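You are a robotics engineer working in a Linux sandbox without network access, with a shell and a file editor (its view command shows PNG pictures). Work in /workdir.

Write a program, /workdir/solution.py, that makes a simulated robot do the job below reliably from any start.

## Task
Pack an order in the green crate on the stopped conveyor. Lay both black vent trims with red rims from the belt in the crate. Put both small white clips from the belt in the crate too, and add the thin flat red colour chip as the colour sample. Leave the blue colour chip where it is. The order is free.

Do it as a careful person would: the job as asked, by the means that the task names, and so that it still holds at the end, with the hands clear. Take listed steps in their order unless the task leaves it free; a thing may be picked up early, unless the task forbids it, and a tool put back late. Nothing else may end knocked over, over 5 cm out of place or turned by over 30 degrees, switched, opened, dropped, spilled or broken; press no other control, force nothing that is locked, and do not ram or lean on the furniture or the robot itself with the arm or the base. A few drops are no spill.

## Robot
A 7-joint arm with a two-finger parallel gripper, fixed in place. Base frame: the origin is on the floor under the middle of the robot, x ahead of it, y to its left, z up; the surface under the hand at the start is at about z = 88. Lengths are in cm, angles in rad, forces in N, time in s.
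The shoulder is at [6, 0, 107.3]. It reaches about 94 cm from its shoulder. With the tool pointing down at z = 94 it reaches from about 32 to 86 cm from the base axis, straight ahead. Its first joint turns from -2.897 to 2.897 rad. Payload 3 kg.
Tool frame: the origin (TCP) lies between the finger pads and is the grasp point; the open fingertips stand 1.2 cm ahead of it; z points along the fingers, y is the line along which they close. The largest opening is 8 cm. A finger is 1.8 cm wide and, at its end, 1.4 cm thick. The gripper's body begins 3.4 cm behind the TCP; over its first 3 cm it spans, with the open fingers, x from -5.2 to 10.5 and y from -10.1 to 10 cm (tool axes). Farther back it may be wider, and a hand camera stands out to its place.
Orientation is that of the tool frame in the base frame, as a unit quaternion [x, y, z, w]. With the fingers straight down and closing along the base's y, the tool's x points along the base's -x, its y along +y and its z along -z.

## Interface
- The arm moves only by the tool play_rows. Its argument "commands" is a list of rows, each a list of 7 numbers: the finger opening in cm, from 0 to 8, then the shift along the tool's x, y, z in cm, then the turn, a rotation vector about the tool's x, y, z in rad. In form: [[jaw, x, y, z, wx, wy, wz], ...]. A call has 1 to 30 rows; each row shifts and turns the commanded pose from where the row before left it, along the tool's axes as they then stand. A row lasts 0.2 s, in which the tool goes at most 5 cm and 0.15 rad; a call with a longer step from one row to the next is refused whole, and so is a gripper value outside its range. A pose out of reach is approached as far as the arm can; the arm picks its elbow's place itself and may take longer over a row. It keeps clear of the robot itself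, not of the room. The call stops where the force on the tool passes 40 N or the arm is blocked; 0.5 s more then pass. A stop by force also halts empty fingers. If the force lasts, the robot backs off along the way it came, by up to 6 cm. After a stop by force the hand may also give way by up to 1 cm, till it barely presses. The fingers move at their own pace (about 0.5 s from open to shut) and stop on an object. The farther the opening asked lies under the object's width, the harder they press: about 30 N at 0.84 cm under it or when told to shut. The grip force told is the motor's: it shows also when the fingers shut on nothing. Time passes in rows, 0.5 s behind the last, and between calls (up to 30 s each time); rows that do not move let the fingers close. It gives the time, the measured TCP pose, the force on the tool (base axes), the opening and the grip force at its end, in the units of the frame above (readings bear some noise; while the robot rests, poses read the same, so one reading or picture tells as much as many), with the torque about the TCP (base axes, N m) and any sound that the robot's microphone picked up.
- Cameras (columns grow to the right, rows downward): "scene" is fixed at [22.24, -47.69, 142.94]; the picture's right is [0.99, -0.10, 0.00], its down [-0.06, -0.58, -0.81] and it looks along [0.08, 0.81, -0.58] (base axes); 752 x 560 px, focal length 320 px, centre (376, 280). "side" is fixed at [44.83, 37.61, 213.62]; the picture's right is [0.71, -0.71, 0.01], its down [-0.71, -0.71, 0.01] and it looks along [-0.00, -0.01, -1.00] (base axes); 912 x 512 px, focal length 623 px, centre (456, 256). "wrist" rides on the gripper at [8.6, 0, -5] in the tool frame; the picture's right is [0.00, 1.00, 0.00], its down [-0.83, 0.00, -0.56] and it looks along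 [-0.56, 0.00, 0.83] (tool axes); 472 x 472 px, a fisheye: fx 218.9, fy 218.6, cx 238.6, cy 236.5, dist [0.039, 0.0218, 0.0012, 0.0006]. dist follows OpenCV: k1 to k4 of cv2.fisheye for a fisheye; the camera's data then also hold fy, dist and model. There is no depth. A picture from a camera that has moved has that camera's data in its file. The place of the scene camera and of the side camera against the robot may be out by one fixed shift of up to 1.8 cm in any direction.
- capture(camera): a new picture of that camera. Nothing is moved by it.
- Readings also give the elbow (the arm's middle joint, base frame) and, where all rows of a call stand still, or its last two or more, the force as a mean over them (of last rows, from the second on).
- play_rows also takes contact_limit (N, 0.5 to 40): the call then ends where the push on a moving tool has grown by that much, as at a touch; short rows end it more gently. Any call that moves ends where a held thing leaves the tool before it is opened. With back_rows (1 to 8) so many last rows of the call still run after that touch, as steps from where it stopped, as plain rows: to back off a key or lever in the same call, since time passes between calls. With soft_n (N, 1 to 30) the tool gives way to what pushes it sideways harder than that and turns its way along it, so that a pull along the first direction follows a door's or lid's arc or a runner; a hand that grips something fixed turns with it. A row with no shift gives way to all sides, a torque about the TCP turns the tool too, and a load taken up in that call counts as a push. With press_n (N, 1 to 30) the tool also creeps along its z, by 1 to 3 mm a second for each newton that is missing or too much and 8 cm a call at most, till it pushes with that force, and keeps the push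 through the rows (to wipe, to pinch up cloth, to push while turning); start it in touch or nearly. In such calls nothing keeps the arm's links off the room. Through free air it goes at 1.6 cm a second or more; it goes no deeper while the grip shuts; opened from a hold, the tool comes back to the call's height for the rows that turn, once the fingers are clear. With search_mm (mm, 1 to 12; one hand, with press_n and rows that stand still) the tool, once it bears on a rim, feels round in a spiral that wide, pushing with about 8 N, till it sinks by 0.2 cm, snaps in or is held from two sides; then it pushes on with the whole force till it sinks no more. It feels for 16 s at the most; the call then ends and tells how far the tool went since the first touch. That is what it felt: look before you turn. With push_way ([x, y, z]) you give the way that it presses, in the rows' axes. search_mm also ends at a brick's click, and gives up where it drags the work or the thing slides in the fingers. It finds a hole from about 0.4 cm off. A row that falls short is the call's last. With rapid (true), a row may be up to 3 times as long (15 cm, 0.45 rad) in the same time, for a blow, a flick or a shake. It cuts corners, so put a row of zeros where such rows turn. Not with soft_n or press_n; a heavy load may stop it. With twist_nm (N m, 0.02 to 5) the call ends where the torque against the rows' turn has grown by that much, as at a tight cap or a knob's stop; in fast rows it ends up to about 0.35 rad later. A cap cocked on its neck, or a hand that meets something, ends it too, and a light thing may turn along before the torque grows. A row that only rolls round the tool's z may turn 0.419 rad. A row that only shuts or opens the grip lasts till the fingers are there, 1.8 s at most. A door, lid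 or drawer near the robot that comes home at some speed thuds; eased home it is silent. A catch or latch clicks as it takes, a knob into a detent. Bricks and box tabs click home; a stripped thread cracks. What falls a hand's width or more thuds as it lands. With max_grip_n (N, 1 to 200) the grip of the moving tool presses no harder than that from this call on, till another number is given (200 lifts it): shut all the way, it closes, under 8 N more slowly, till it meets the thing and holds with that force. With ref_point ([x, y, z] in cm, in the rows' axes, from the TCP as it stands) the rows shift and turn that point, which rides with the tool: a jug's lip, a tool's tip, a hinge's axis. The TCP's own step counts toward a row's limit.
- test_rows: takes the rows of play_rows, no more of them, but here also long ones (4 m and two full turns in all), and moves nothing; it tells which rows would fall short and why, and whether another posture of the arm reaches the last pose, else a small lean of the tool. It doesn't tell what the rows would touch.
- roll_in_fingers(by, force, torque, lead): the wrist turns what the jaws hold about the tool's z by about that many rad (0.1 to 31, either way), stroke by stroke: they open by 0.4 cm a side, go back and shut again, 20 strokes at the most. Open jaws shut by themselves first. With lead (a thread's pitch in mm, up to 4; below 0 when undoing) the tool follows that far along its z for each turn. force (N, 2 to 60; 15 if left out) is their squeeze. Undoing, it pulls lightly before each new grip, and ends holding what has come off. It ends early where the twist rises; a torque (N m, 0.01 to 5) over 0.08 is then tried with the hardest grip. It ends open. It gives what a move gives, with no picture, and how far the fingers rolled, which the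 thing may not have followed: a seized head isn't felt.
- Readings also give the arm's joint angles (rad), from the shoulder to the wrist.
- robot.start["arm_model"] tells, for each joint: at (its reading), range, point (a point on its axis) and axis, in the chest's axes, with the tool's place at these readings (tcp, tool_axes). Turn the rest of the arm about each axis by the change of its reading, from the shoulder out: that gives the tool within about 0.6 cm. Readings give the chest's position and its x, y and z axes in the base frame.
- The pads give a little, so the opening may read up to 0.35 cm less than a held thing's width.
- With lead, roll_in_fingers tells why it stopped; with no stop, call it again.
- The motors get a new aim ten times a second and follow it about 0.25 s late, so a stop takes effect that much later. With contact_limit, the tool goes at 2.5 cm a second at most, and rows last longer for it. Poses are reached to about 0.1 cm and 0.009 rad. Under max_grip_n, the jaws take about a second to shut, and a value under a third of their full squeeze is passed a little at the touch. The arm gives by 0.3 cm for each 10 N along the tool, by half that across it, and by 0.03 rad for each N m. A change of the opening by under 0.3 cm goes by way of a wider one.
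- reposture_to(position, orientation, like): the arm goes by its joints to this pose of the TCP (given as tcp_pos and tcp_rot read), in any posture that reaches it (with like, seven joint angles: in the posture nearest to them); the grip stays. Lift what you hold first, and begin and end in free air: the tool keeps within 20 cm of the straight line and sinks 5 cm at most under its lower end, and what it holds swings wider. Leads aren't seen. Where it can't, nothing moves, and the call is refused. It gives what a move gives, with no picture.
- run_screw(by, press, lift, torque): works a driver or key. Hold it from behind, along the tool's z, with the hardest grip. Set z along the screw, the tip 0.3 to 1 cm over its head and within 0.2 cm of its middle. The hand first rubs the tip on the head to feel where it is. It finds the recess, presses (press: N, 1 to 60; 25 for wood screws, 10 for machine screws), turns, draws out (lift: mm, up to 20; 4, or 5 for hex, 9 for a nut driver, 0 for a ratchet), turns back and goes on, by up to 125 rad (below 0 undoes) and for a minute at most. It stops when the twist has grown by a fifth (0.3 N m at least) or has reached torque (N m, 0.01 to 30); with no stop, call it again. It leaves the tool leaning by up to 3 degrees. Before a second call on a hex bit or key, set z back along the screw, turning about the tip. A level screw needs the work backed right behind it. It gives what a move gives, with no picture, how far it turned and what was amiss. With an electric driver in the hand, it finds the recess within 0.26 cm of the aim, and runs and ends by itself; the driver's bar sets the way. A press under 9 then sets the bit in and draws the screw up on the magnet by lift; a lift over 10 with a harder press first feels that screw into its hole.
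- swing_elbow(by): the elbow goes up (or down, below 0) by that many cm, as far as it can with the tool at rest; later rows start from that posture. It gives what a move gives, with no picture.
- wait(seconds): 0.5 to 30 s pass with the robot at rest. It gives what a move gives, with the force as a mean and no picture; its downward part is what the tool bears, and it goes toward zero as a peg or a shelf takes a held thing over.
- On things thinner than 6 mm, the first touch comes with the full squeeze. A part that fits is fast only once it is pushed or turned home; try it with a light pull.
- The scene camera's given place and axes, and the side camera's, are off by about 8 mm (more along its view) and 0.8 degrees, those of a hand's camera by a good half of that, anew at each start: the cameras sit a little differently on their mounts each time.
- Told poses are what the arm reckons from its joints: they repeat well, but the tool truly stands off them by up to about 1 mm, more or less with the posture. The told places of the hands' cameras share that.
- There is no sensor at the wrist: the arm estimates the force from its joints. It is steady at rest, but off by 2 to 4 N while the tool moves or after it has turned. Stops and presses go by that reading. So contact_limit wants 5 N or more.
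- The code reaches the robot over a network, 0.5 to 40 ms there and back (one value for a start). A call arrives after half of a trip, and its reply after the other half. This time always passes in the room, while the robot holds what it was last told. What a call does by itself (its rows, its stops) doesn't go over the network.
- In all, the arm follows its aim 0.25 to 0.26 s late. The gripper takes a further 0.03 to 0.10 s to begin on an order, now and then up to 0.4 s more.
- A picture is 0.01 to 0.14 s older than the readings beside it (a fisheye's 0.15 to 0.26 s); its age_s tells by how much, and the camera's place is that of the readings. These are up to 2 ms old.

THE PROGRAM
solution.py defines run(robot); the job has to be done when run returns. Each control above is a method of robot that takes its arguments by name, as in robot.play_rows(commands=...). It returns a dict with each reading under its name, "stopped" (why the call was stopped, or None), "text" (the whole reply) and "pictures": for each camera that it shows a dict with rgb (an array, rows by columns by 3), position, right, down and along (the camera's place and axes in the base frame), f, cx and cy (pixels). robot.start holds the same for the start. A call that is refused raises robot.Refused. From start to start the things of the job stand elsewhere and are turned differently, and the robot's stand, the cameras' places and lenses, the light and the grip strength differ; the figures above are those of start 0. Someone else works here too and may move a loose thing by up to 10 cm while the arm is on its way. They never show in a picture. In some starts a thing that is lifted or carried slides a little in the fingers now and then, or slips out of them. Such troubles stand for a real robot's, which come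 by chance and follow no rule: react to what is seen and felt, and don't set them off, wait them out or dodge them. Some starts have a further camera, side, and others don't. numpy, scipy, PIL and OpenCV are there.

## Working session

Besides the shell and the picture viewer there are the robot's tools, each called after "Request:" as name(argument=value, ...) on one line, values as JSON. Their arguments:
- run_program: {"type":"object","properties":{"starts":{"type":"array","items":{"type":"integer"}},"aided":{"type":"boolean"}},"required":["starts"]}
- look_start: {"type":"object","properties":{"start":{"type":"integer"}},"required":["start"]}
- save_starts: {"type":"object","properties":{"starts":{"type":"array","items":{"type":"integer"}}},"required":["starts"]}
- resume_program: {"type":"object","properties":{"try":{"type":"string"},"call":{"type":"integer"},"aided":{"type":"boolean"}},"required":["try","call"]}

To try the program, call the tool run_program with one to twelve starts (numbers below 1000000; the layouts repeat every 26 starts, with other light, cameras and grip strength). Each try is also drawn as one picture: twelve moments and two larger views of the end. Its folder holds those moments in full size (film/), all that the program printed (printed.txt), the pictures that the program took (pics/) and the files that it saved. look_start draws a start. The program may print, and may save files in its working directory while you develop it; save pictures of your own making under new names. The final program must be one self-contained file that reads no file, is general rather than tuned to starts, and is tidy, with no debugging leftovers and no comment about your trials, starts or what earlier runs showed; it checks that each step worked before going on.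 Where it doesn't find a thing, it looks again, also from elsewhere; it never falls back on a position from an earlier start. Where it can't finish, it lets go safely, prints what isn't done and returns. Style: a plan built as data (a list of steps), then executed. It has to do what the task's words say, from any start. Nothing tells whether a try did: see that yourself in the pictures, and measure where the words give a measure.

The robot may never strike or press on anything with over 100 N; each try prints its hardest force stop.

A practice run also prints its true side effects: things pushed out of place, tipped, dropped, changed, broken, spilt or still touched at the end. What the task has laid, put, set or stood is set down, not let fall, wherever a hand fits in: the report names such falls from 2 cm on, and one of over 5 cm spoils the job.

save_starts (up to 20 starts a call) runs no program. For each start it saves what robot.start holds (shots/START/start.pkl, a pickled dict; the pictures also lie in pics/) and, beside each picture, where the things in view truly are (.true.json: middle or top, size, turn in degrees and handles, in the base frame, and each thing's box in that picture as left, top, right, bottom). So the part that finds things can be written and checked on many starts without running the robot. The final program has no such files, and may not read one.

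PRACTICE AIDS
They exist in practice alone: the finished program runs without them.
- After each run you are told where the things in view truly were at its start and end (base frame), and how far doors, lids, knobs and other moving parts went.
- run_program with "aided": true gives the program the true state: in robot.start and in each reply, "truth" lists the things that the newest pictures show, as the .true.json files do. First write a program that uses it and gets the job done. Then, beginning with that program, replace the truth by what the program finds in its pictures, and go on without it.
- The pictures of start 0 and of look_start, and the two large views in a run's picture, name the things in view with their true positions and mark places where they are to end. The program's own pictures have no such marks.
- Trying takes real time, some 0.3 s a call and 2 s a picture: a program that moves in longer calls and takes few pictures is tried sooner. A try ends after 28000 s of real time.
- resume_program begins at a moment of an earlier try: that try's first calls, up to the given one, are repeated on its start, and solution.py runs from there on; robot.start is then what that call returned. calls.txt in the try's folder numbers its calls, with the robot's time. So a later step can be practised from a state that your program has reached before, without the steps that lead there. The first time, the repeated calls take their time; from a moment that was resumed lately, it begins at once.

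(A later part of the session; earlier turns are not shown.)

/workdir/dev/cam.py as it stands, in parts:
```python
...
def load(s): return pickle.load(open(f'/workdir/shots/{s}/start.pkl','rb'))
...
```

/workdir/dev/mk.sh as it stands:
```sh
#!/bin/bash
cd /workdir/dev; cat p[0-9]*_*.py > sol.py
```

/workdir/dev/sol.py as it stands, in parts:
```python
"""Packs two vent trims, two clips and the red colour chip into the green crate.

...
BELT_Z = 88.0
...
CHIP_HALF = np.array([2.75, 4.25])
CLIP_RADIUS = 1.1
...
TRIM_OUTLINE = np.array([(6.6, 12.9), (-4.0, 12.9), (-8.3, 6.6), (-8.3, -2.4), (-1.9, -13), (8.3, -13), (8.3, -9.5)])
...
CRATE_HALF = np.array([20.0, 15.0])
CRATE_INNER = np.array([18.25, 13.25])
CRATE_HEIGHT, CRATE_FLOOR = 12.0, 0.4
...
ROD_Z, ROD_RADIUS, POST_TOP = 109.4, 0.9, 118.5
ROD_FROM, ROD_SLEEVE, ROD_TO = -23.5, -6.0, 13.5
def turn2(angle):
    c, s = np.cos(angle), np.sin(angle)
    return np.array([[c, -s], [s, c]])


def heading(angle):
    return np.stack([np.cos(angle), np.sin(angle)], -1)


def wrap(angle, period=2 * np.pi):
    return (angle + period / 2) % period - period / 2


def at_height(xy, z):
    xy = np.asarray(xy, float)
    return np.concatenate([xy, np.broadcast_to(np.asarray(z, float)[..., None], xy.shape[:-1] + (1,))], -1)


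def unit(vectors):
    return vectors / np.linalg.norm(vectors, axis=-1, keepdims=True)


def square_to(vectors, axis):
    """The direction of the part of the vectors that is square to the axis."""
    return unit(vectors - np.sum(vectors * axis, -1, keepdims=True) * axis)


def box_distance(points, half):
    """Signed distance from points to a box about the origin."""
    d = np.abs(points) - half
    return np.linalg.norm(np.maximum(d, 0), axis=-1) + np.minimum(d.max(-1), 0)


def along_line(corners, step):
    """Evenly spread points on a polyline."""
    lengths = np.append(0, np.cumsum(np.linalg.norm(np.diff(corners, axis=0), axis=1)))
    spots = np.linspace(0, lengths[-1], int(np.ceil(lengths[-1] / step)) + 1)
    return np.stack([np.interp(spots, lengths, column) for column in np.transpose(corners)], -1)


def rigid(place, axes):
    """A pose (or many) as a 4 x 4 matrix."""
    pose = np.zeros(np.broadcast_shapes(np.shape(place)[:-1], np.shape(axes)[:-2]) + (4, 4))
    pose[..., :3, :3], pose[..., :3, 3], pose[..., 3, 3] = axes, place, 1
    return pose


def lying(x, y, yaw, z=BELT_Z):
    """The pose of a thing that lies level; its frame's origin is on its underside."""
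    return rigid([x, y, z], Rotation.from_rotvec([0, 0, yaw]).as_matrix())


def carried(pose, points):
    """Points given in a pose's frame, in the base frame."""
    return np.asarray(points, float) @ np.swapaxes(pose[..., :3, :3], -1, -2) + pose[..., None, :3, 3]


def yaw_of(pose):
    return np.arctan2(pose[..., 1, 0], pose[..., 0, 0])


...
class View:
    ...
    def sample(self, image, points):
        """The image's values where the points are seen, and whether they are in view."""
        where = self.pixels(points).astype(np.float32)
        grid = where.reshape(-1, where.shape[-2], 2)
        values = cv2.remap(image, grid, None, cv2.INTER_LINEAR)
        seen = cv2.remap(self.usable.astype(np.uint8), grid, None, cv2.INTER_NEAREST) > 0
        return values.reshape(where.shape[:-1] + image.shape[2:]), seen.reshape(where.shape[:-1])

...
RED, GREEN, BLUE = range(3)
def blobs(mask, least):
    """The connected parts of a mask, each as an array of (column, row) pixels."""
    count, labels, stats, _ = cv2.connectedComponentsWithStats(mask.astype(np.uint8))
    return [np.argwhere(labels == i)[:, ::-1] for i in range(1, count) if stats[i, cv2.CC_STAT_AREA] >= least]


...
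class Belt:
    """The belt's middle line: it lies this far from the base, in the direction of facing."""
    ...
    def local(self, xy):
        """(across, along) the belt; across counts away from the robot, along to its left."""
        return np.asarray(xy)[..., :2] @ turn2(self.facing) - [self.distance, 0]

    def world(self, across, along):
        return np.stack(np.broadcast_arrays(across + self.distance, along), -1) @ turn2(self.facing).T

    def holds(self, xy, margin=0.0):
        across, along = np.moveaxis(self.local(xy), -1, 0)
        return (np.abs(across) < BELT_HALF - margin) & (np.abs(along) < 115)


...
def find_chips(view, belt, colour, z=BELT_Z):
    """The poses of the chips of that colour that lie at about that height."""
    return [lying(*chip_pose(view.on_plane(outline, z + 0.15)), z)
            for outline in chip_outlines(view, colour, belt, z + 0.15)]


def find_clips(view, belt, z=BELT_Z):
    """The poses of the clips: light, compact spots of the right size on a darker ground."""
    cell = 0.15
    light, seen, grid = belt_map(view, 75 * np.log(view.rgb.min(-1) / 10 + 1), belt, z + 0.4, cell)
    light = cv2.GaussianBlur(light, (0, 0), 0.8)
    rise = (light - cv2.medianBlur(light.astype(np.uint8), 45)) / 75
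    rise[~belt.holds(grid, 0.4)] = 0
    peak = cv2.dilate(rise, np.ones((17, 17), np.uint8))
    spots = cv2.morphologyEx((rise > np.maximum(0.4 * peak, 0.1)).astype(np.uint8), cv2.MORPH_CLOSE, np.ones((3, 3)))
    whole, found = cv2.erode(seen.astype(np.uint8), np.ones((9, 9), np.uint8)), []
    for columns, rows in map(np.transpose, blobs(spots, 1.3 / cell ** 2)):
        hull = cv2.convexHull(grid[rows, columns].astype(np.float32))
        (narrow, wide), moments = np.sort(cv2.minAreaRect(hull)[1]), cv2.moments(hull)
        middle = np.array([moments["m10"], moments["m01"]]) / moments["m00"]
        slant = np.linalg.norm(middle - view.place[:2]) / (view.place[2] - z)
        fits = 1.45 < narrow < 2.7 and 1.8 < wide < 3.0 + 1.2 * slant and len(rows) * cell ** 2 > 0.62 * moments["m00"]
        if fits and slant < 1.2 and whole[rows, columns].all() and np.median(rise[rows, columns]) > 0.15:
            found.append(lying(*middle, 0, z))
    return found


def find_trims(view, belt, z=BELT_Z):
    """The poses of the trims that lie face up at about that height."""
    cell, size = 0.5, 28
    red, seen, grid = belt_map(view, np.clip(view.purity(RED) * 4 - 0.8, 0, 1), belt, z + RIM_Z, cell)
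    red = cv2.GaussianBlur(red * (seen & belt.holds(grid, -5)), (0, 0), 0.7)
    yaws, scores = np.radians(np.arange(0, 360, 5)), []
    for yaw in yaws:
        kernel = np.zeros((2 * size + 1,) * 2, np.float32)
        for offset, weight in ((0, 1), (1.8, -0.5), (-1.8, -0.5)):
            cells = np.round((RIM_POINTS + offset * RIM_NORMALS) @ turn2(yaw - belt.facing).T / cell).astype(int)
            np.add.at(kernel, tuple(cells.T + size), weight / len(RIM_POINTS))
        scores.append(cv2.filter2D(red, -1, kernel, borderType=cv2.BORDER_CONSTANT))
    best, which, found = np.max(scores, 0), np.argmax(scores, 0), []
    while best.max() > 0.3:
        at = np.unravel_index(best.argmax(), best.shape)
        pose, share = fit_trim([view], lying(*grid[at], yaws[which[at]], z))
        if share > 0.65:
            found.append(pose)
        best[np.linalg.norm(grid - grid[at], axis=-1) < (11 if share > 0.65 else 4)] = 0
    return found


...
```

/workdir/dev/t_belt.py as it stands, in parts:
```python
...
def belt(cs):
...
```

```bash
cd /workdir/dev; python3 - <<'E'
s=open('p3_find.py').read()
old=s[s.index('    rise[~belt.holds(grid, 0.4)] = 0'):s.index('def find_trims')]
new='''    rise[~belt.holds(grid, 0.7)] = 0
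    peak = cv2.dilate(rise, np.ones((17, 17), np.uint8))
    spots = cv2.morphologyEx((rise > np.maximum(0.4 * peak, 0.1)).astype(np.uint8), cv2.MORPH_CLOSE, np.ones((3, 3)))
    whole, found = cv2.erode(seen.astype(np.uint8), np.ones((9, 9), np.uint8)), []
    for columns, rows in map(np.transpose, blobs(spots, 1.3 / cell ** 2)):
        hull = cv2.convexHull(grid[rows, columns].astype(np.float32))
        (narrow, wide), moments = np.sort(cv2.minAreaRect(hull)[1]), cv2.moments(hull)
        middle = np.array([moments["m10"], moments["m01"]]) / moments["m00"]
        slant = np.linalg.norm(middle - view.place[:2]) / (view.place[2] - z)
        fits = 1.45 < narrow < 2.7 and 1.8 < wide < 3.0 + 1.2 * slant and len(rows) * cell ** 2 > 0.62 * moments["m00"]
        if fits and slant < 1.2 and whole[rows, columns].all() and is_white_spot(view, middle, z + 0.4):
            found.append(lying(*middle, 0, z))
    return found


def is_white_spot(view, middle, z):
    rings = middle + np.array([0.7, 2.0])[:, None, None] * heading(np.arange(24) * np.pi / 12)
    inner, outer = view.sample(view.rgb, at_height(rings, z))[0]
    colour, ground = np.percentile(inner, 70, axis=0), np.percentile(outer.min(-1), 60)
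    return colour.min() > max(100, 0.68 * colour.max(), 1.25 * ground)


'''
s=s.replace(old,new)
open('p3_find.py','w').write(s)
E
cat > p4_room.py <<'E'

# ---------------------------------------------------------------- the things to pack
@dataclass(eq=False)
class Kind:
    name: str
    outline: np.ndarray     # convex, counter-clockwise
    height: float
    find: callable          # (view, belt, z) -> poses
    grips: list             # (x, y, height, yaw of the tool's x, drawback), in the thing's frame
    leans: tuple            # of the tool, to take it
    wide: float             # finger opening to take it
    loose: float            # and to let it go
    held: tuple             # least and greatest opening at which it is held
    same: float             # sightings nearer together than this are of one thing


def both_ways(x, y, height, yaw, drawback=0.0):
    return [(x, y, height, yaw, drawback), (x, y, height, yaw + np.pi, drawback)]


CHIP_OUTLINE = CHIP_HALF * [(1, 1), (-1, 1), (-1, -1), (1, -1)]
TRIM = Kind("vent trim", TRIM_OUTLINE, 2.0, find_trims,
            both_ways(1.5, -10.42, 1.9, 0.07) + both_ways(0.7, 10.2, 1.9, -0.055), (0,), 2.7, 2.6, (0.9, 1.7), 11)
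CLIP = Kind("white clip", 1.15 * CLIP_RADIUS * heading(np.arange(8) * np.pi / 4), 2.3, find_clips,
            [(0, 0, 1.3, yaw, 0) for yaw in np.arange(18) * np.pi / 9], (0, 0.2, -0.2), 5.0, 3.2, (0.4, 2.7), 2)
RED_CHIP = Kind("red chip", CHIP_OUTLINE, 0.3, lambda view, belt, z: find_chips(view, belt, RED, z),
                [grip for y in (0, 1.5, -1.5, 2.6, -2.6) for grip in both_ways(0, y, 1.3, np.pi / 2, 0.1 * abs(y))],
                (0, 0.12, -0.12, 0.24, -0.24, 0.4), 7.4, 6.4, (4.9, 5.9), 5)
BLUE_CHIP = replace(RED_CHIP, name="blue chip", find=lambda view, belt, z: find_chips(view, belt, BLUE, z))


@dataclass(eq=False)
class Thing:
    kind: Kind
    pose: np.ndarray

    @property
    def place(self):
        return self.pose[:2, 3]

    @property
    def top(self):
        return self.pose[2, 3] + self.kind.height

    def corners(self):
        return carried(self.pose, at_height(self.kind.outline, 0))

    def outside(self, xy):
        """How far the points are outside the thing's outline; below 0 within it."""
        corners = self.corners()[:, :2]
        normals = unit((np.roll(corners, -1, 0) - corners) @ turn2(np.pi / 2))
        return (np.asarray(xy)[..., :2] @ normals.T - np.sum(corners * normals, 1)).max(-1)

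    def balls(self):
        edge = along_line(np.vstack([self.kind.outline, self.kind.outline[:1]]), 2.0)
        points = carried(self.pose, at_height(np.vstack([edge, self.kind.outline]), 0))
        return np.column_stack([points, np.zeros(len(points))])


# ---------------------------------------------------------------- the hand and the arm
# A stance is (x, y, z, yaw, lean): the tool's place, the heading of its x (the camera's side),
# and by how much the fingers swing from straight down toward that side. The yaw is not wrapped.
UPPER_ARM, FOREARM, WRIST_BACK, WRIST_SIDE = 32.66, 39.28, 20.7, 8.8
ROLL_MIDDLE, ROLL_HALF = -0.785, 2.86
FINGERTIP = 1.2


def fill(low, high, radius):
    """Balls (x, y, z, radius) that fill a box."""
    lines = [np.linspace(a + radius, b - radius, round((b - a) / radius / 1.8)) for a, b in zip(low, high)]
    return np.array([(*centre, radius) for centre in product(*lines)])


HAND = np.vstack([fill((-5.2, -10.2, -8.6), (3.0, 10.2, -3.4), 1.35),           # gripper's body
                  fill((3.0, -2.6, -8.6), (10.7, 2.6, -3.4), 1.35),             # camera
                  [(0, y, -12.5, 3.1) for y in (-3, -6)],                       # handle on the last link
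                  [(0, 0, z, 4.5) for z in np.arange(-27, -10, 2.0)]])          # last links


def fingers(opening):
    return np.array([(x, side * (opening / 2 + 0.7), z, 0.7)
                     for x in (-0.2, 0.2) for side in (-1, 1) for z in (0.5, -1.0, -2.5)])


def tool_pose(stance):
    stance = np.asarray(stance, float)
    ahead, down = at_height(heading(stance[..., 3]), 0), np.array([0, 0, -1.0])
    c, s = np.cos(stance[..., 4:]), np.sin(stance[..., 4:])
    x, z = c * ahead - s * down, c * down + s * ahead
    return rigid(stance[..., :3], np.stack([x, np.cross(z, x), z], -1))


def raised(stance, z):
    stance = np.array(stance, float)
    stance[..., 2] = z
    return stance


def shifted(stance, xy):
    return stance + np.append(xy, [0, 0, 0])


def between(waypoints, step=1.5):
    """Stances all along a path."""
    legs = [np.linspace(a, b, 2 + int(np.linalg.norm((b - a) * [1, 1, 1, 20, 20]) / step))
            for a, b in zip(waypoints, waypoints[1:])]
    return np.vstack(legs)


def prism_distance(beside, above):
    """Distance to an upright prism, from those to its outline and its top."""
    return np.hypot(np.maximum(beside, 0), np.maximum(above, 0)) + np.minimum(np.maximum(beside, above), 0)


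@dataclass
class Room:
    """What is known of the robot's surroundings."""
    shoulder: np.ndarray
    belt: Belt = None
    crate: np.ndarray = None
    rods: list = field(default_factory=list)        # their places along the belt
    things: list = field(default_factory=list)      # on the belt
    packed: list = field(default_factory=list)      # in the crate

    def with_crate(self, crate):
        """The room after the crate has gone to that pose with all that is in it."""
        motion = crate @ np.linalg.inv(self.crate)
        return replace(self, crate=crate, packed=[Thing(t.kind, motion @ t.pose) for t in self.packed])

    def without(self, thing):
        return replace(self, things=[t for t in self.things if t is not thing])

    def in_crate_frame(self, xy):
        return (np.asarray(xy)[..., :2] - self.crate[:2, 3]) @ self.crate[:2, :2]

    def outside_crate(self, xy):
        return box_distance(self.in_crate_frame(xy), CRATE_HALF - 2) - 2

    def azimuth(self, xy):
        away = np.asarray(xy)[..., :2] - self.shoulder[:2]
        return np.arctan2(away[..., 1], away[..., 0])

    def unwound(self, stances):
        """The stances with their yaws on the turn that the last joint can reach."""
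        stances = np.array(stances, float)
        middle = self.azimuth(stances) + np.pi - ROLL_MIDDLE
        stances[..., 3] = middle + wrap(stances[..., 3] - middle)
        return stances

    def posture(self, stances):
        """The wrist's and the elbow's places with the elbow up, and the reach to spare (in cm)."""
        poses, up = tool_pose(stances), np.array([0, 0, 1.0])
        behind, aim = poses[..., :3, 3] - WRIST_BACK * poses[..., :3, 2], self.shoulder + 35 * up
        for _ in range(3):
            side = square_to(aim - behind, poses[..., :3, 2])
            wrist = behind + WRIST_SIDE * side
            span, way = np.linalg.norm(wrist - self.shoulder, axis=-1, keepdims=True), unit(wrist - self.shoulder)
            out = np.clip((UPPER_ARM ** 2 - FOREARM ** 2 + span ** 2) / (2 * span), -UPPER_ARM, UPPER_ARM)
            elbow = self.shoulder + out * way + np.sqrt(UPPER_ARM ** 2 - out ** 2) * square_to(up, way)
            aim = elbow + 8 * up
        rough = self.azimuth(stances) + np.pi - stances[..., 3]
        roll = rough + wrap(np.arctan2(-np.sum(side * poses[..., :3, 1], -1), np.sum(side * poses[..., :3, 0], -1)) - rough)
        spare = [UPPER_ARM + FOREARM - span[..., 0], 0.5 * (span[..., 0] - 18.5), 7 * (ROLL_HALF - np.abs(roll - ROLL_MIDDLE))]
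        return wrist, elbow, np.min(spare, 0)

    def distance(self, points, level):
        """From points to the crate's walls, the rods, and the things that stand higher than level."""
        z, result = points[..., 2], np.full(points.shape[:-1], 50.0)
        across, along = np.moveaxis(self.belt.local(points), -1, 0)
        for rod in self.rods:
            bar = np.hypot(np.maximum(np.maximum(across - ROD_TO, ROD_FROM - across), 0), z - ROD_Z)
            post = np.hypot(across - ROD_FROM, np.maximum(z - POST_TOP, 0))
            result = np.minimum(result, np.hypot(bar, along - rod) - ROD_RADIUS)
            result = np.minimum(result, np.hypot(post, along - rod) - np.where(z > ROD_Z - 4, 3.0, ROD_RADIUS))
        low = z < BELT_Z + CRATE_HEIGHT + 12
        if self.crate is not None:
            inner = -box_distance(self.in_crate_frame(points[low]), CRATE_INNER - 1.5) + 1.5
            beside = np.maximum(self.outside_crate(points[low]), inner + 0.04 * (z[low] - BELT_Z))
            result[low] = np.minimum(result[low], prism_distance(beside, z[low] - BELT_Z - CRATE_HEIGHT))
        for thing in self.things + self.packed:
            if thing.top > level + 0.1:
                low = z < thing.top + 6
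                gap = prism_distance(thing.outside(points[low]), z[low] - thing.top)
                result[low] = np.minimum(result[low], gap + 0.6)
        return result

    def margin(self, stances, opening, load=None, level=BELT_Z):
        """For each stance, the least room that is left: round the arm and its load, and in its reach.

        load is a thing posed in the tool's frame; level is the height of what lies under the hand.
        """
        stances = np.asarray(stances, float)
        wrist, elbow, spare = self.posture(stances)
        balls = np.vstack([HAND, fingers(opening)] + ([load.balls()] if load else []))
        points = carried(tool_pose(stances), balls[:, :3])
        forearm = wrist[..., None, :] + (elbow - wrist)[..., None, :] * np.linspace(0, 1, 8)[:, None]
        return np.min([spare, (self.distance(points, level) - balls[:, 3]).min(-1),
                       (points[..., :len(HAND), 2] - HAND[:, 3]).min(-1) - level,
                       self.distance(forearm, level).min(-1) - 7], 0)

E
cat > p5_plan.py <<'E'

# ---------------------------------------------------------------- planning
CARRY_Z = BELT_Z + CRATE_HEIGHT + 4.6       # a load passes over the crate's rim and under the rods
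HIGH_Z = POST_TOP + 6.5                     # the hand passes over everything
ENOUGH, AMPLE = 0.6, 1.5                    # margins: the least that will do, and one beyond which none is needed


@dataclass
class Approach:
    """A way down from the carrying height to a stance, and how good it is."""
    path: list
    margin: float
    merit: float
    level: float = BELT_Z


def best_approach(room, stances, drawbacks, opening, load=None, level=BELT_Z):
    """Of these stances the best, with a way to it: straight down, or down and sideways under a rod."""
    stances = room.unwound(stances)
    bounds, best = np.minimum(room.margin(stances, opening, load, level), AMPLE) - drawbacks, None
    offsets = [0] if load is None else [0, 1.5, 3, 4.5]
    for i in np.argsort(-bounds)[:150]:
        if best and bounds[i] < best.merit + 0.03:
            break
        for offset in offsets:
            aside = shifted(stances[i], offset * heading(room.belt.facing + np.pi / 2))
            path = [raised(aside, CARRY_Z), stances[i]]
            path[1:1] = [raised(aside, 98.5), raised(stances[i], 98.5)] if offset else []
            margin = room.margin(between(path), opening, load, level).min()
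            merit = min(margin, AMPLE) - drawbacks[i] - 0.1 * (offset > 0)
            if best is None or merit > best.merit:
                best = Approach(path, margin, merit, level)
            if merit > bounds[i] - 0.1:
                break
    return best


def grip_stance(thing, grip, lean):
    x, y, height, yaw, _ = grip
    dip = FINGERTIP * (np.cos(lean) - 1) + 0.9 * abs(np.sin(lean))
    return np.array([*carried(thing.pose, [(x, y, height + dip)])[0], yaw_of(thing.pose) + yaw, lean])


def in_hand(thing, stance):
    return Thing(thing.kind, np.linalg.inv(tool_pose(stance)) @ thing.pose)


def plan_grasp(room, thing):
    """The best way to take a thing, with the merit of packing it when held so."""
    kind, room, options = thing.kind, room.without(thing), []
    if kind is not TRIM:
        stances = [grip_stance(thing, grip, lean) for grip, lean in product(kind.grips, kind.leans)]
        drawbacks = np.array([grip[4] + 2 * abs(lean) for grip, lean in product(kind.grips, kind.leans)])
        return best_approach(room, stances, drawbacks, kind.wide)
    for grip in kind.grips:
        grasp = best_approach(room, [grip_stance(thing, grip, 0)], [grip[4]], kind.wide)
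        if grasp.margin > 0:
            packing = plan_packing(room, in_hand(thing, grasp.path[-1]))
            grasp.margin, grasp.merit = min(grasp.margin, packing.margin), min(grasp.merit, packing.merit)
        options.append(grasp)
    return max(options, key=lambda grasp: grasp.merit)


def plan_packing(room, load):
    """The best way to lay a load in the crate: on its floor, or else on the trims that lie there."""
    large = load.kind is TRIM
    step, turns = (0.75, (-0.07, 0, 0.07)) if large else (1.2, (0,))
    spots = np.array(list(product(*[np.arange(-(half // step), half // step + 1) * step for half in CRATE_INNER - 4.5])))
    yaws = yaw_of(room.crate) + np.add.outer(np.arange(0, 4, 2 if large else 1) * np.pi / 2 + np.pi / 2, turns).ravel()
    stances = np.array([(*xy, 0, yaw, 0) for xy in carried(room.crate, at_height(spots, 0))[:, :2] for yaw in yaws])
    corners = carried(tool_pose(stances), load.corners())
    middles = (tool_pose(stances) @ load.pose)[:, :3, 3]
    inside = (np.abs(room.in_crate_frame(corners)) < CRATE_INNER).all((1, 2))
    off_centre = np.linalg.norm(room.in_crate_frame(middles), axis=1)
    trims = [thing for thing in room.packed if thing.kind is TRIM]
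    choices = [] if large and trims else [(BELT_Z + CRATE_FLOOR, inside, 0.03 * (off_centre if large else 20 - off_centre))]
    if trims:
        off_trim = np.linalg.norm(middles[:, :2] - trims[-1].place, axis=1)
        borne = off_trim < 4.5 if large else trims[-1].outside(middles) < -5
        choices.append((trims[-1].top, inside & borne, 0.03 * off_trim + (0 if large else 0.9)))
    options = [best_approach(room, raised(stances, level - middles[:, 2])[fit], drawbacks[fit], load.kind.loose, load, level)
               for level, fit, drawbacks in choices if fit.any()]
    return max(options, key=lambda option: option.merit, default=Approach([], -np.inf, -np.inf))


def plan_route(room, start, goal, opening, load=None):
    """Waypoints from one stance to another with a safe margin, as low as can be; or None."""
    need = min(2.5, *room.margin([start, goal], opening, load)) - 0.3
    middle = np.mean([start, goal], 0)
    alongs = room.belt.local([start, goal])[:, 1]
    detours = [[]] + [[np.array([*room.belt.world(across, along), 0, yaw, 0]) for yaw in yaws]
                      for along in (alongs.mean(), alongs.min() + 12, alongs.min() + 25) for across in (0, -10, 10)
                      for yaws in ([middle[3]], [goal[3]], [start[3]], [start[3], goal[3]])]
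    heights = [z for z in (CARRY_Z, ROD_Z + 5, HIGH_Z) if z > min(start[2], goal[2]) - 1]
    routes = [[start, goal]] if min(start[2], goal[2]) > CARRY_Z - 1 else []
    routes += [[start, *raised([start, *detour, goal], z), goal] for z in heights for detour in detours]
    return next((route for route in routes if room.margin(between(route, 2.5), opening, load).min() > need), None)


def vantage(room, target, z):
    """A stance at that height from which the hand's camera sees a place on the belt well."""
    back = np.arange(-12, 70, 2.0)
    lean = -np.clip(np.arctan2(back, z + 5 - BELT_Z), 0, 0.45)
    places = target - back[:, None] * heading(room.azimuth(target))
    stances = np.column_stack([at_height(places, z), np.full(len(back), room.azimuth(target) + np.pi), lean])
    merits = np.minimum(room.margin(stances, 8), 4) - 0.02 * np.abs(back + 2)
    return stances[merits.argmax()]


@dataclass
class Haul:
    """Sliding the crate like a drawer, by one wall: that wall's outward direction, and how far."""
    outward: float
    length: float

    def crate(self, room):
        return rigid(at_height(self.length * heading(self.outward), 0), np.eye(3)) @ room.crate

    def approach(self, room):
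        """The open fingers' way down beside the wall (within it to pull, outside it to push), and along."""
        way = heading(self.outward)
        wall = np.abs(way @ room.crate[:2, :2]) @ CRATE_HALF
        gap, options = (-3.2 if self.length > 0 else 1.9), []
        for lean in (0, -0.15, -0.3, -0.45):
            hook = room.unwound([*(room.crate[:2, 3] + (wall + gap) * way), BELT_Z + CRATE_HEIGHT - 1.1, self.outward, lean])
            above = shifted(raised(hook, CARRY_Z), (CARRY_Z - hook[2]) * np.tan(-lean) * way)
            path = [above, hook, shifted(hook, (self.length + np.sign(self.length)) * way)]
            margin = replace(room, crate=None).margin(between(path), 8).min()
            options.append(Approach(path, margin, min(margin, AMPLE) + lean))
        return max(options, key=lambda option: option.merit)


def plan_haul(room):
    """How to draw the crate out from under a rod so that the trims can be laid in; None if there is no need."""
    trims = [thing for thing in room.things if thing.kind is TRIM]
    trim = min(trims, key=lambda thing: room.outside_crate(thing.place))
    best, merit = None, plan_grasp(room, trim).merit + 0.25
    posts = room.belt.world(ROD_FROM, np.array(room.rods)).reshape(-1, 2)
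    obstacles = np.vstack([thing.balls()[:, :2] for thing in room.things] + [posts])
    limits = np.minimum(room.outside_crate(obstacles) - 0.5, 1.5)
    for outward in yaw_of(room.crate) + np.arange(4) * np.pi / 2:
        for length in np.arange(3, 22, 1.5) if np.sin(outward - room.belt.facing) > 0.6 else ():
            haul = Haul(outward, length)
            after = room.with_crate(haul.crate(room))
            if merit > AMPLE - 0.3 or (after.outside_crate(obstacles) < limits).any() or not room.belt.holds(after.crate[:2, 3], 9):
                break
            hauled = min(plan_grasp(after, trim).merit, haul.approach(room).margin) - 0.005 * length
            if hauled > merit:
                best, merit = haul, hauled
    return best

E
./mk.sh; cat > lays.py <<'E'
from sol import *
import pickle
ROD={0:-51.6,1:-51.7,2:-56.6,3:-56.7,4:-61.7,5:-56.7,6:-56.7,7:-61.7,8:-51.6,9:-61.6,10:-51.6,11:-56.7,12:-46.7,13:-56.7,14:-56.7,15:-46.7,16:-56.7,17:-46.5,18:-51.7,19:-56.6,20:-51.6,21:-56.7,22:-51.7,23:-61.7,24:-56.7,25:-51.7}
lay=pickle.load(open('/workdir/dev/lay.pkl','rb'))
def room_of(L):
    f,d,T=lay[L]; r=Room(np.array([6,0,107.3]),Belt(f,d)); r.rods=[ROD[L],ROD[L]-22.5]
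    for t in T:
        P=lying(*t['centre'][:2],np.radians(t['yaw']))
        if 'crate' in t['name']: r.crate=P
        else: r.things.append(Thing(TRIM if 'vent' in t['name'] else CLIP if 'clip' in t['name'] else RED_CHIP,P))
    return r
E
cat > t_plan.py <<'E'
from lays import *
import time,sys
np.set_printoptions(precision=1,suppress=True,linewidth=200)
for L in [int(a) for a in sys.argv[1:]] or range(26):
    room=room_of(L); t0=time.time(); h=plan_haul(room); txt=f'L{L} d={room.belt.local(room.crate[:2,3])[1]-room.rods[0]:.0f} '
    if h:
        a=h.approach(room); room=room.with_crate(h.crate(room)); b=Haul(h.outward,-h.length).approach(room)
        txt+=f'haul {h.length} {np.degrees(wrap(h.outward-room.belt.facing-np.pi/2)):.0f}deg m{a.margin:.1f} lean{a.path[0][4]} back m{b.margin:.1f} lean{b.path[0][4]}'
    txt+=f' ({time.time()-t0:.0f}s)'
    for kind in (TRIM,TRIM,CLIP,CLIP,RED_CHIP):
        th=min([t for t in room.things if t.kind is kind],key=lambda t:room.outside_crate(t.place))
        g=plan_grasp(room,th); room=room.without(th); load=in_hand(th,g.path[-1]*[1,1,1,1,1])
        p=plan_packing(room,load)
        if not p.path: txt+=' NONE'; continue
        r=plan_route(room,g.path[0],p.path[0],2,load)
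        room.packed.append(Thing(kind,tool_pose(p.path[-1])@load.pose))
        txt+=f' | {g.margin:.1f}{"L%.2f"%g.path[0][4] if g.path[0][4] else ""} {p.margin:.1f}{"D" if len(p.path)>2 else ""}{"^" if p.level>89 and kind is not TRIM else ""} r{len(r) if r else "X"}'+(f'z{max(x[2] for x in r):.0f}' if r and max(x[2] for x in r)>105 else '')
    print(txt,f'{time.time()-t0:.0f}s',flush=True)
E
(python3 t_plan.py 0 1 2 3 4 5 6 7 8 9 10 11 12 > /tmp/a.txt 2>&1 &) ; timeout 570 python3 t_plan.py 13 14 15 16 17 18 19 20 21 22 23 24 25; cat /tmp/a.txt
```

```text
L13 d=21  (1s) | 1.6 1.6 r2 | 0.3 0.3 r2 | 3.8 1.3 r2 | 2.9 1.8^ r2 | 4.7 1.8^ r2 4s
L14 d=16  (1s) | 1.6 1.6 r2 | 1.7 1.7 r2 | 3.9 1.3 r2 | 4.7 3.0^ r2 | 4.7 1.6^ r2 4s
L15 d=-5 haul 9.0 19deg m2.1 lean0.0 back m6.6 lean0.0 (29s) | 1.0 1.0D r2 | 1.0 1.0D r2 | 1.8 1.3 r2 | 4.7 0.6 r2 | 4.7 1.3D^ r2 34s
L16 d=32  (1s) | 1.6 1.6 r2 | 1.7 1.7 r2 | 4.7 1.3 r2 | 4.7 3.5^ r2 | 4.7 2.1^ r2 3s
L17 d=-3 haul 4.5 -11deg m5.1 lean0.0 back m4.7 lean0.0 (15s) | 1.2 1.2D r2 | 1.3 1.3D r2 | 4.7 1.3 r2 | 2.3L0.20 0.4 r2 | 2.6 0.1 r2 25s
L18 d=2 haul 3.0 29deg m7.0 lean0.0 back m9.4 lean0.0 (6s) | 1.5 1.5 r2 | 1.6 1.6 r2 | 3.2 1.3 r2 | 4.7 0.9D r2 | 4.7 1.5D^ r2 10s
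L19 d=5  (2s) | 1.6 1.6 r2 | 1.6 1.6 r2 | 2.1 1.3 r2 | 4.7 0.7 r2 | 4.7 1.7D^ r2 6s
L20 d=-6 haul 12.0 -3deg m4.2 lean0.0 back m6.3 lean0.0 (33s) | 1.5 1.5 r2 | 1.4 1.4 r2 | 1.8 1.3 r2 | 4.7 1.1 r2 | 4.7 1.8^ r2 35s
L21 d=27  (1s) | 1.6 1.6 r2 | 1.7 1.7 r2 | 4.7 1.3 r2 | 4.6 3.5^ r2 | 3.2 2.1^ r2 3s
L22 d=-1 haul 6.0 21deg m5.5 lean0.0 back m8.6 lean0.0 (17s) | 1.6 1.6D r2 | 1.6 1.6D r2 | 4.7 1.3 r2 | 4.2 0.6 r2 | 4.6 1.7D^ r2 21s
L23 d=17  (4s) | 1.6 1.6 r2 | 1.4 1.4 r2 | 2.1 1.3 r2 | 3.5 3.5^ r2 | 2.0 2.0^ r2 9s
L24 d=35  (1s) | 1.6 1.6 r2 | 1.4 1.4 r2 | 4.7 1.3 r2 | 2.4 3.5^ r2 | 4.7 2.1^ r2 2s
L25 d=13  (1s) | 1.6 1.6 r2 | 1.5 1.5 r2 | 3.9 1.3 r2 | 4.7 1.9^ r2 | 4.7 1.9^ r2 3s
L0 d=20  (1s) | 1.6 1.6 r2 | 1.6 1.6 r2 | 4.7 1.3 r2 | 4.7 3.0^ r2 | 1.6L0.12 2.0^ r2 4s
L1 d=15  (1s) | 1.6 1.6 r2 | 1.7 1.7 r2 | 2.9 1.3 r2 | 4.7 3.0^ r2 | 4.7 2.1^ r2 4s
L2 d=6  (1s) | 1.6 1.6 r2 | 1.7 1.7 r2 | 3.2 1.3 r2 | 4.7 1.5^ r2 | 4.7 1.5^ r2 3s
L3 d=42  (1s) | 1.6 1.6 r2 | 1.7 1.7 r2 | 4.7 1.3 r2 | 4.0 3.0^ r2 | -0.2L0.40 1.8^ r2 2s
L4 d=2 haul 3.0 29deg m5.6 lean0.0 back m9.8 lean0.0 (4s) | 1.1 1.1D r2 | 1.1 1.1D r2 | 4.7 1.3 r2 | 4.7 0.6 r2 | 3.2 0.1 r2 8s
L5 d=39  (0s) | 1.6 1.6 r2 | 1.4 1.4 r2 | 1.9 1.3 r2 | 4.7 3.5^ r2 | 4.7 2.1^ r2 2s
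L6 d=-2 haul 6.0 -34deg m3.4 lean0.0 back m3.5 lean0.0 (5s) | 1.6 1.6D r2 | 1.6 1.6D r2 | 2.3 1.3 r2 | 4.7 0.6 r2 | 1.3 1.4D^ r2 8s
L7 d=12  (1s) | 1.6 1.6 r2 | 1.7 1.7 r2 | 2.2 1.3 r2 | 2.3 1.8^ r2 | 4.7 1.8^ r2 3s
L8 d=-8 haul 7.5 6deg m1.2 lean-0.45 back m2.4 lean0.0 (5s) | -0.6 -1.0 r5 | -0.7 -0.7D r2 | 4.7 0.1D^ r2 | 4.7 0.1D^ r2 | 4.7 -0.6D^ r2 10s
L9 d=8  (1s) | 1.6 1.6 r2 | 1.7 1.7 r2 | 4.7 1.3 r2 | 1.8 1.7D^ r2 | 4.7 1.7D^ r2 3s
L10 d=-2 haul 7.5 -8deg m5.4 lean0.0 back m4.9 lean0.0 (15s) | 1.6 1.6D r2 | 1.7 1.7D r2 | 1.9 1.3 r2 | 4.7 0.7 r2 | 4.7 1.6D^ r2 18s
L11 d=23  (0s) | 1.6 1.6 r2 | 1.7 1.7 r2 | 2.5 3.0^ r2 | 4.7 1.6^ r2 | 4.7 1.4^ r2 2s
L12 d=-3 haul 7.5 -4deg m5.4 lean0.0 back m4.9 lean0.0 (23s) | 1.5 1.5D r2 | 1.4 1.4D r2 | 2.8 1.3 r2 | 2.5 1.6^ r2 | 4.7 1.6^ r2 26s
```

```bash
cd /workdir/dev; python3 - <<'E'
s=open('p4_room.py').read()
s=s.replace('''def shifted(stance, xy):
    return stance + np.append(xy, [0, 0, 0])
''','''def shifted(stances, xy):
    return stances + np.append(xy, [0, 0, 0])


def backed(stance, z):
    """The stance drawn back along the fingers to that height."""
    return shifted(raised(stance, z), (stance[2] - z) * np.tan(stance[4]) * heading(stance[3]))
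''')
s=s.replace("spare = [UPPER_ARM + FOREARM - span[..., 0],","spare = [1.5 * (UPPER_ARM + FOREARM - span[..., 0]),")
s=s.replace("np.hypot(bar, along - rod) - ROD_RADIUS)","np.hypot(bar, along - rod) - ROD_RADIUS - 0.3)")
s=s.replace("5.0, 3.2, (0.4, 2.7), 2)","5.0, 2.8, (0.4, 2.7), 2)")
open('p4_room.py','w').write(s)
E
cat > p5_plan.py <<'E'

# ---------------------------------------------------------------- planning
CARRY_Z = BELT_Z + CRATE_HEIGHT + 4.6       # a load passes over the crate's rim and under the rods
UNDER_Z = BELT_Z + CRATE_HEIGHT - 1.5       # the gripper's body is over the rim and under the rods
HIGH_Z = POST_TOP + 6.5                     # the hand passes over everything
LEAST, FAIR, AMPLE = 0.3, 1.0, 1.5          # margins


@dataclass
class Approach:
    """A way down from the carrying height, with its margin, and that less its drawbacks."""
    path: list = ()
    margin: float = -np.inf
    merit: float = -np.inf


def best_approach(room, stances, drawbacks, opening, load=None, level=BELT_Z, wanted=AMPLE):
    """Of these stances the best, with a way to it: straight down, or down and sideways under a rod."""
    stances, best = room.unwound(stances), Approach()
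    margins = room.margin(stances, opening, load, level)
    if load:
        margins = np.minimum(margins, room.margin(raised(stances, UNDER_Z - 1), opening, load, level))
    bounds = np.minimum(margins, wanted) - drawbacks
    for i in np.argsort(-bounds)[:80]:
        for offset in (0, 1.5, 3, 4.5) if load else (0,):
            if bounds[i] - 0.05 * offset < best.merit + 0.02:
                break
            aside = shifted(stances[i], offset * heading(room.belt.facing + np.pi / 2))
            bend = [raised(aside, UNDER_Z), raised(stances[i], UNDER_Z)] if offset else []
            path = [backed(aside, CARRY_Z), *bend, stances[i]]
            margin = room.margin(between(path), opening, load, level).min()
            merit = min(margin, wanted) - drawbacks[i] - 0.05 * offset
            best = Approach(path, margin, merit) if merit > best.merit else best
    return best


def best_of(approaches):
    return max(approaches, key=lambda approach: approach.merit, default=Approach())


def grip_stance(thing, grip, lean):
    x, y, height, yaw, _ = grip
    dip = FINGERTIP * (np.cos(lean) - 1) + 0.9 * abs(np.sin(lean))
    return np.array([*carried(thing.pose, [(x, y, height + dip)])[0], yaw_of(thing.pose) + yaw, lean])


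def in_hand(thing, stance):
    return Thing(thing.kind, np.linalg.inv(tool_pose(stance)) @ thing.pose)


def plan_grasp(room, thing, plan_next=None):
    """The best way to take a thing; with plan_next, also in view of what is to be done with it."""
    kind, room, options = thing.kind, room.without(thing), []
    for grips in [[grip] for grip in kind.grips] if plan_next else [kind.grips]:
        stances = [grip_stance(thing, grip, lean) for grip, lean in product(grips, kind.leans)]
        drawbacks = np.array([grip[4] + 2 * abs(lean) for grip, lean in product(grips, kind.leans)])
        grasp = best_approach(room, stances, drawbacks, kind.wide)
        if plan_next and grasp.margin > 0:
            sequel = plan_next(room, in_hand(thing, grasp.path[-1]))
            grasp = Approach(grasp.path, min(grasp.margin, sequel.margin), grasp.merit + sequel.merit - AMPLE)
        options.append(grasp)
    return best_of(options)


def upright_stances(places, yaws, load):
    """Stances at all these places and yaws with the load's underside at z = 0, and its middles and corners."""
    stances = np.array([(*xy, 0, yaw, 0) for xy, yaw in product(places, yaws)])
    stances[:, 2] = -(tool_pose(stances[0]) @ load.pose)[2, 3]
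    poses = tool_pose(stances)
    return stances, (poses @ load.pose)[:, :2, 3], carried(poses, load.corners())


def plan_packing(room, load):
    """The best way to lay a load in the crate: on its floor, or else on the trims that lie there."""
    large, step = load.kind is TRIM, 0.6
    spots = np.array(list(product(*[np.arange(-count, count + 1) * step for count in (CRATE_INNER - 5) // step])))
    turns = np.add.outer([0.5, 1.5], [-0.02, 0, 0.02]).ravel() if large else np.arange(4) / 2
    stances, middles, corners = upright_stances(carried(room.crate, at_height(spots, 0))[:, :2],
                                                yaw_of(room.crate) + np.pi * turns, load)
    ends = carried(tool_pose(stances), [(-5, -10, 0), (-5, 10, 0), (10, 0, 0)])
    inside = (np.abs(room.in_crate_frame(np.hstack([corners, ends]))) < CRATE_INNER).all((1, 2))
    off_middle = np.abs(room.in_crate_frame(middles)[:, 1])
    trims, choices = [thing for thing in room.packed if thing.kind is TRIM], []
    if not (large and trims):
        choices.append((BELT_Z + CRATE_FLOOR, inside, 0.05 * off_middle if large else 0.2 / (1 + off_middle)))
    if trims:
        off_trim = np.linalg.norm(middles - trims[-1].place, axis=1)
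        choices.append((trims[-1].top, inside & (trims[-1].outside(middles) < -4.5), 0.04 * off_trim + 0.5 * (not large)))
    return best_of(best_approach(room, (stances + [0, 0, level, 0, 0])[fit], drawbacks[fit], load.kind.loose, load, level,
                                 AMPLE if large else FAIR) for level, fit, drawbacks in choices if fit.any())


def plan_parking(room, load, near):
    """The best way to lay a load on a free part of the belt, near that place."""
    first, last = np.sort(room.belt.local([thing.place for thing in room.things] + [room.crate[:2, 3], near])[:, 1])[[0, -1]]
    places = room.belt.world(np.arange(-18, 19, 3.0)[:, None], np.arange(first, last + 1, 2.0)).reshape(-1, 2)
    stances, middles, corners = upright_stances(places, room.belt.facing + np.arange(4) * np.pi / 2, load)
    fit = room.belt.holds(corners, 1).all(1) & (room.outside_crate(corners).min(1) > 3)
    for thing in room.things:
        under = carried(np.linalg.inv(tool_pose(stances)), thing.pose[None, :3, 3])
        fit &= Thing(load.kind, np.eye(4)).outside(carried(np.linalg.inv(load.pose), under[:, 0])) > 0
    drawbacks = 0.02 * np.linalg.norm(middles - near, axis=1)
    return best_of([best_approach(room, (stances + [0, 0, BELT_Z, 0, 0])[fit], drawbacks[fit], load.kind.loose, load)]
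                   if fit.any() else [])


def plan_route(room, start, goal, opening, load=None):
    """Waypoints from one stance to another with a safe margin, as low as can be; or None."""
    need = min(2.5, *room.margin([start, goal], opening, load)) - 0.3
    middle = np.mean([start, goal], 0)
    alongs = room.belt.local([start, goal])[:, 1]
    detours = [[]] + [[np.array([*room.belt.world(across, along), 0, yaw, 0]) for yaw in yaws]
                      for along in (alongs.mean(), alongs.min() + 12, alongs.min() + 25) for across in (0, -10, 10)
                      for yaws in ([middle[3]], [goal[3]], [start[3]], [start[3], goal[3]])]
    heights = [z for z in (CARRY_Z, ROD_Z + 5, HIGH_Z) if z > min(start[2], goal[2]) - 1]
    routes = [[start, goal]] + [[start, *raised([start, *detour, goal], z), goal] for z in heights for detour in detours]
    return next((route for route in routes if room.margin(between(route, 2.5), opening, load).min() > need), None)


def vantage(room, target, z):
    """A stance at that height from which the hand's camera sees a place on the belt well."""
    back = np.arange(-12, 70, 2.0)
    lean = -np.clip(np.arctan2(back, z + 5 - BELT_Z), 0, 0.45)
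    places = target - back[:, None] * heading(room.azimuth(target))
    stances = np.column_stack([at_height(places, z), np.full(len(back), room.azimuth(target) + np.pi), lean])
    merits = np.minimum(room.margin(stances, 8), 4) - 0.02 * np.abs(back + 2)
    return stances[merits.argmax()]


@dataclass
class Haul:
    """Sliding the crate like a drawer, by one wall: that wall's outward direction, and how far."""
    outward: float
    length: float

    def result(self, room):
        return room.with_crate(rigid(at_height(self.length * heading(self.outward), 0), np.eye(3)) @ room.crate)

    def blockers(self, room):
        """The things on the belt that the crate would come too near."""
        after = self.result(room)
        return [thing for thing in room.things
                if after.outside_crate(thing.balls()).min() < min(room.outside_crate(thing.balls()).min() - 0.5, 1.5)]

    def approach(self, room):
        """The open fingers' way down beside the wall (within it to pull, outside it to push), and along."""
        way, options = heading(self.outward), []
        wall = room.crate[:2, 3] + (np.abs(way @ room.crate[:2, :2]) @ CRATE_HALF) * way
        gap, slack = (-3.5, 1.2) if self.length > 0 else (2.1, -1.2)
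        for lean in (0, -0.15, -0.3, -0.45):
            hook = room.unwound([*(wall + gap * way), BELT_Z + CRATE_HEIGHT - 1.1, self.outward, lean])
            path = [backed(hook, CARRY_Z), hook, shifted(hook, (self.length + slack) * way)]
            margin = replace(room, crate=None).margin(between(path), 8).min()
            options.append(Approach(path, margin, min(margin, AMPLE) + lean))
        return best_of(options)


def plan_haul(room, trim):
    """How to draw the crate out from under the rods so that a trim can be laid in; None if there is no need."""
    best, merit = None, plan_grasp(room, trim, plan_packing).merit
    if merit > FAIR:
        return None
    along = room.belt.local(room.crate[:2, 3])[1]
    lack = max([rod + 10 - along for rod in room.rods if rod < along + 15] + [5])
    for outward in yaw_of(room.crate) + np.arange(4) * np.pi / 2:
        gain = np.sin(outward - room.belt.facing)
        hauls = [Haul(outward, length) for length in np.arange(lack / gain, 0, -0.5)] if gain > 0.6 else []
        hauls = [haul for haul in hauls if room.belt.holds(haul.result(room).crate[:2, 3], 9)]
        for haul in hauls[:1] + [haul for haul in hauls if not haul.blockers(room)][:1]:
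            blocked = bool(haul.blockers(room))
            after = replace(haul.result(room), things=[]) if blocked else haul.result(room)
            packing = (plan_packing(after, in_hand(trim, grip_stance(trim, TRIM.grips[1], 0))) if blocked
                       else plan_grasp(after, trim, plan_packing))
            hauled = min(packing.merit, haul.approach(room).margin) - 0.5 * blocked
            best, merit = (haul, hauled) if hauled > merit else (best, merit)
    return best

E
./mk.sh; cat > t_plan.py <<'E'
from lays import *
import time,sys
np.set_printoptions(precision=1,suppress=True,linewidth=200)
def first(room,kind): return min([t for t in room.things if t.kind is kind],key=lambda t:room.outside_crate(t.place))
for L in [int(a) for a in sys.argv[1:]] or range(26):
    room=room_of(L); t0=time.time(); h=plan_haul(room,first(room,TRIM)); txt=f'L{L} d={room.belt.local(room.crate[:2,3])[1]-room.rods[0]:.0f} '
    if h:
        for b in h.blockers(room):
            g=plan_grasp(room,b); load=in_hand(b,g.path[-1]); room=room.without(b); p=plan_parking(h.result(room),load,b.place)
            n=Thing(b.kind,tool_pose(p.path[-1])@load.pose); room.things.append(n); txt+=f'PARK m{p.margin:.1f} {room.belt.local(n.place)-room.belt.local(b.place)} '
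        a=h.approach(room); room=h.result(room); b=Haul(h.outward,-h.length).approach(room)
        txt+=f'haul {h.length:.1f} {np.degrees(wrap(h.outward-room.belt.facing-np.pi/2)):.0f}deg m{a.margin:.1f} lean{a.path[0][4]} back m{b.margin:.1f} lean{b.path[0][4]}'
    txt+=f' ({time.time()-t0:.0f}s)'
    for kind in (TRIM,TRIM,CLIP,CLIP,RED_CHIP):
        th=first(room,kind)
        g=plan_grasp(room,th,plan_packing if kind is TRIM else None); room=room.without(th); load=in_hand(th,g.path[-1]*[1,1,1,1,1])
        p=plan_packing(room,load)
        if not p.path: txt+=' NONE'; continue
        r=plan_route(room,g.path[0],p.path[0],2,load)
        room.packed.append(Thing(kind,tool_pose(p.path[-1])@load.pose))
        txt+=f' | {g.margin:.1f}{"L%.2f"%g.path[0][4] if g.path[0][4] else ""} {p.margin:.1f}{"D" if len(p.path)>2 else ""}{"^" if room.packed[-1].pose[2,3]>89 and kind is not TRIM else ""}'+(f' r{len(r) if r else "X"}' if not r or len(r)>2 else '')+(f'z{max(x[2] for x in r):.0f}' if r and max(x[2] for x in r)>105 else '')
        if kind is TRIM: txt+=str(room.in_crate_frame(room.packed[-1].place))
    print(txt,f'{time.time()-t0:.0f}s',flush=True)
E
(python3 t_plan.py 0 1 2 3 4 5 6 7 8 9 10 11 12 > /tmp/a.txt 2>&1 &) ; timeout 570 python3 t_plan.py 13 14 15 16 17 18 19 20 21 22 23 24 25; sleep 10; cat /tmp/a.txt
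```

```text
L13 d=21  (1s) | 1.5 1.5[-3.6  0.1] | 1.7 1.7[ 3.6 -0.2] | 3.8 3.5^ | 2.9 1.2^ | 4.7 1.4^ 5s
L14 d=16  (1s) | 1.5 1.5[ 3.6 -0.1] | 1.6 1.6[ 3.6 -0.1] | 3.9 1.0 | 4.7 1.3 | 4.7 2.9^ 5s
L15 d=-5 haul 8.9 19deg m1.5 lean0.0 back m6.3 lean0.0 (4s) | 1.0 1.0D[3.3 3.1] | 1.1 1.1D[3.3 3.1] | 1.8 1.3 | 4.7 0.7 | 4.7 1.1D^ 11s
L16 d=32  (1s) | 1.5 1.5[-3.6  0.1] | 1.6 1.6[-3.6  0.1] | 4.7 1.3 | 4.7 0.8 | 4.7 3.5^ 5s
L17 d=-3 haul 5.4 -11deg m5.0 lean0.0 back m4.6 lean0.0 (4s) | 1.0 1.0D[3.9 0.1] | 1.1 1.1D[ 3.6 -0.2] | 4.7 1.0 | 4.0L0.20 0.8 | 2.6 0.1 10s
L18 d=2 haul 8.9 29deg m6.4 lean0.0 back m6.9 lean0.0 (5s) | 1.5 1.5[ 3.6 -0.1] | 1.6 1.6[ 3.6 -0.1] | 3.2 1.0 | 4.7 1.3 | 4.7 1.0D^ 11s
L19 d=5  (2s) | 1.6 1.6D[3.6 0.4] | 1.7 1.7D[3.6 0.4] | 2.1 1.3 | 4.7 0.8 | 4.7 1.1D^ 8s
L20 d=-6 haul 12.5 -3deg m3.6 lean0.0 back m6.2 lean0.0 (1s) | 1.5 1.5[ 3.6 -0.1] | 1.6 1.6[3.8 0.2] | 1.8 1.0 | 4.7 1.3 | 4.7 1.4^ 4s
L21 d=27  (1s) | 1.5 1.5[ 3.6 -0.1] | 1.6 1.6[ 3.6 -0.1] | 4.7 1.3 | 4.7 0.8 | 3.2 3.0^ 4s
L22 d=-1 haul 12.0 21deg m4.9 lean0.0 back m8.6 lean0.0 (5s) | 1.5 1.5[-3.6  0.1] | 1.6 1.6[-3.6  0.1] | 4.7 1.0 | 4.2 1.3 | 4.6 1.1D^ 9s
L23 d=17  (2s) | 1.5 1.5[-3.6  0.1] | 1.6 1.6[-3.8 -0.2] | 2.1 1.0 | 3.5 1.1 | 2.0 2.0^ 8s
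L24 d=35  (0s) | 1.5 1.5[-3.6  0.1] | 1.6 1.6[-3.8 -0.2] | 4.7 1.0 | 3.6 1.1 | 4.7 3.5^ 3s
L25 d=13  (1s) | 1.5 1.5[-3.6  0.1] | 1.6 1.6[-3.6  0.2] | 3.9 1.3 | 4.7 0.8 | 4.7 1.6^ 4s
L0 d=20  (1s) | 1.5 1.5[-3.6  0.1] | 1.6 1.6[-3.8  0.4] | 4.7 1.3 | 4.7 0.7 | 2.9L0.12 2.9^ 6s
L1 d=15  (1s) | 1.5 1.5[ 3.6 -0.1] | 1.6 1.6[ 3.6 -0.1] | 2.9 1.0 | 4.7 1.3 | 4.7 2.7^ 5s
L2 d=6  (1s) | 1.5 1.5[-3.6 -0.4] | 1.5 1.5[-3.6 -0.4] | 3.2 1.3 | 4.7 0.8 | 4.7 1.0D^ 5s
L3 d=42  (1s) | 1.5 1.5[ 3.6 -0.1] | 1.6 1.6[ 3.6 -0.1] | 4.7 1.0 | 4.7 1.3 | 1.4L-0.24 2.0^ rX 4s
L4 d=2 PARK m1.6 [-1.2  5.8] haul 9.6 29deg m5.8 lean0.0 back m9.8 lean0.0 (3s) | 1.5 1.5[-3.6  0.1] | 1.6 1.6[-3.6  0.1] | 4.7 1.0 | 4.7 1.3 | 4.4 1.1^ 7s
L5 d=39  (1s) | 1.5 1.5[ 3.6 -0.1] | 1.6 1.6[ 3.6 -0.2] | 1.9 1.3 | 4.7 0.8 | 4.7 3.0^ 4s
L6 d=-2  (2s) | -0.1 -0.1D[ 2.4 -2.6] | -0.1 -0.1D[ 2.4 -2.6] | 2.3 0.8D | 4.7 0.7D | 1.3 -1.0 9s
L7 d=12  (1s) | 1.5 1.5[-3.6  0.1] | 1.6 1.6[-3.6  0.1] | 2.2 1.3 | 3.5 0.6 | 4.7 1.4^ 5s
L8 d=-8 PARK m3.8 [-0.2  8.2] haul 17.9 6deg m0.6 lean-0.45 back m2.1 lean0.0 (5s) | 1.5 1.5[-3.6  0.1] | 1.6 1.6[-3.8 -0.2] | 4.7 0.9 | 4.7 0.6 | 4.7 2.3^ 9s
L9 d=8  (1s) | 1.5 1.5[-3.6  0.1] | 1.6 1.6[-3.6  0.1] | 4.7 1.3 | 1.8 0.8 | 4.7 1.0D^ 5s
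L10 d=-2 haul 11.7 -8deg m4.9 lean0.0 back m4.4 lean0.0 (4s) | 1.5 1.5[-3.6  0.1] | 1.6 1.6[-3.6  0.1] | 1.9 1.0 | 4.7 1.1 | 4.7 1.0D^ 8s
L11 d=23  (0s) | 1.5 1.5[ 3.6 -0.1] | 1.6 1.6[ 3.6 -0.1] | 2.5 1.0 | 4.7 0.9D | 4.7 3.5^ 3s
L12 d=-3 haul 12.8 -4deg m4.8 lean0.0 back m4.3 lean0.0 (5s) | 1.5 1.5[-3.6  0.1] | 1.6 1.6[-3.8 -0.2] | 2.8 1.0 | 3.8 1.3 | 4.7 1.2^ 9s
```

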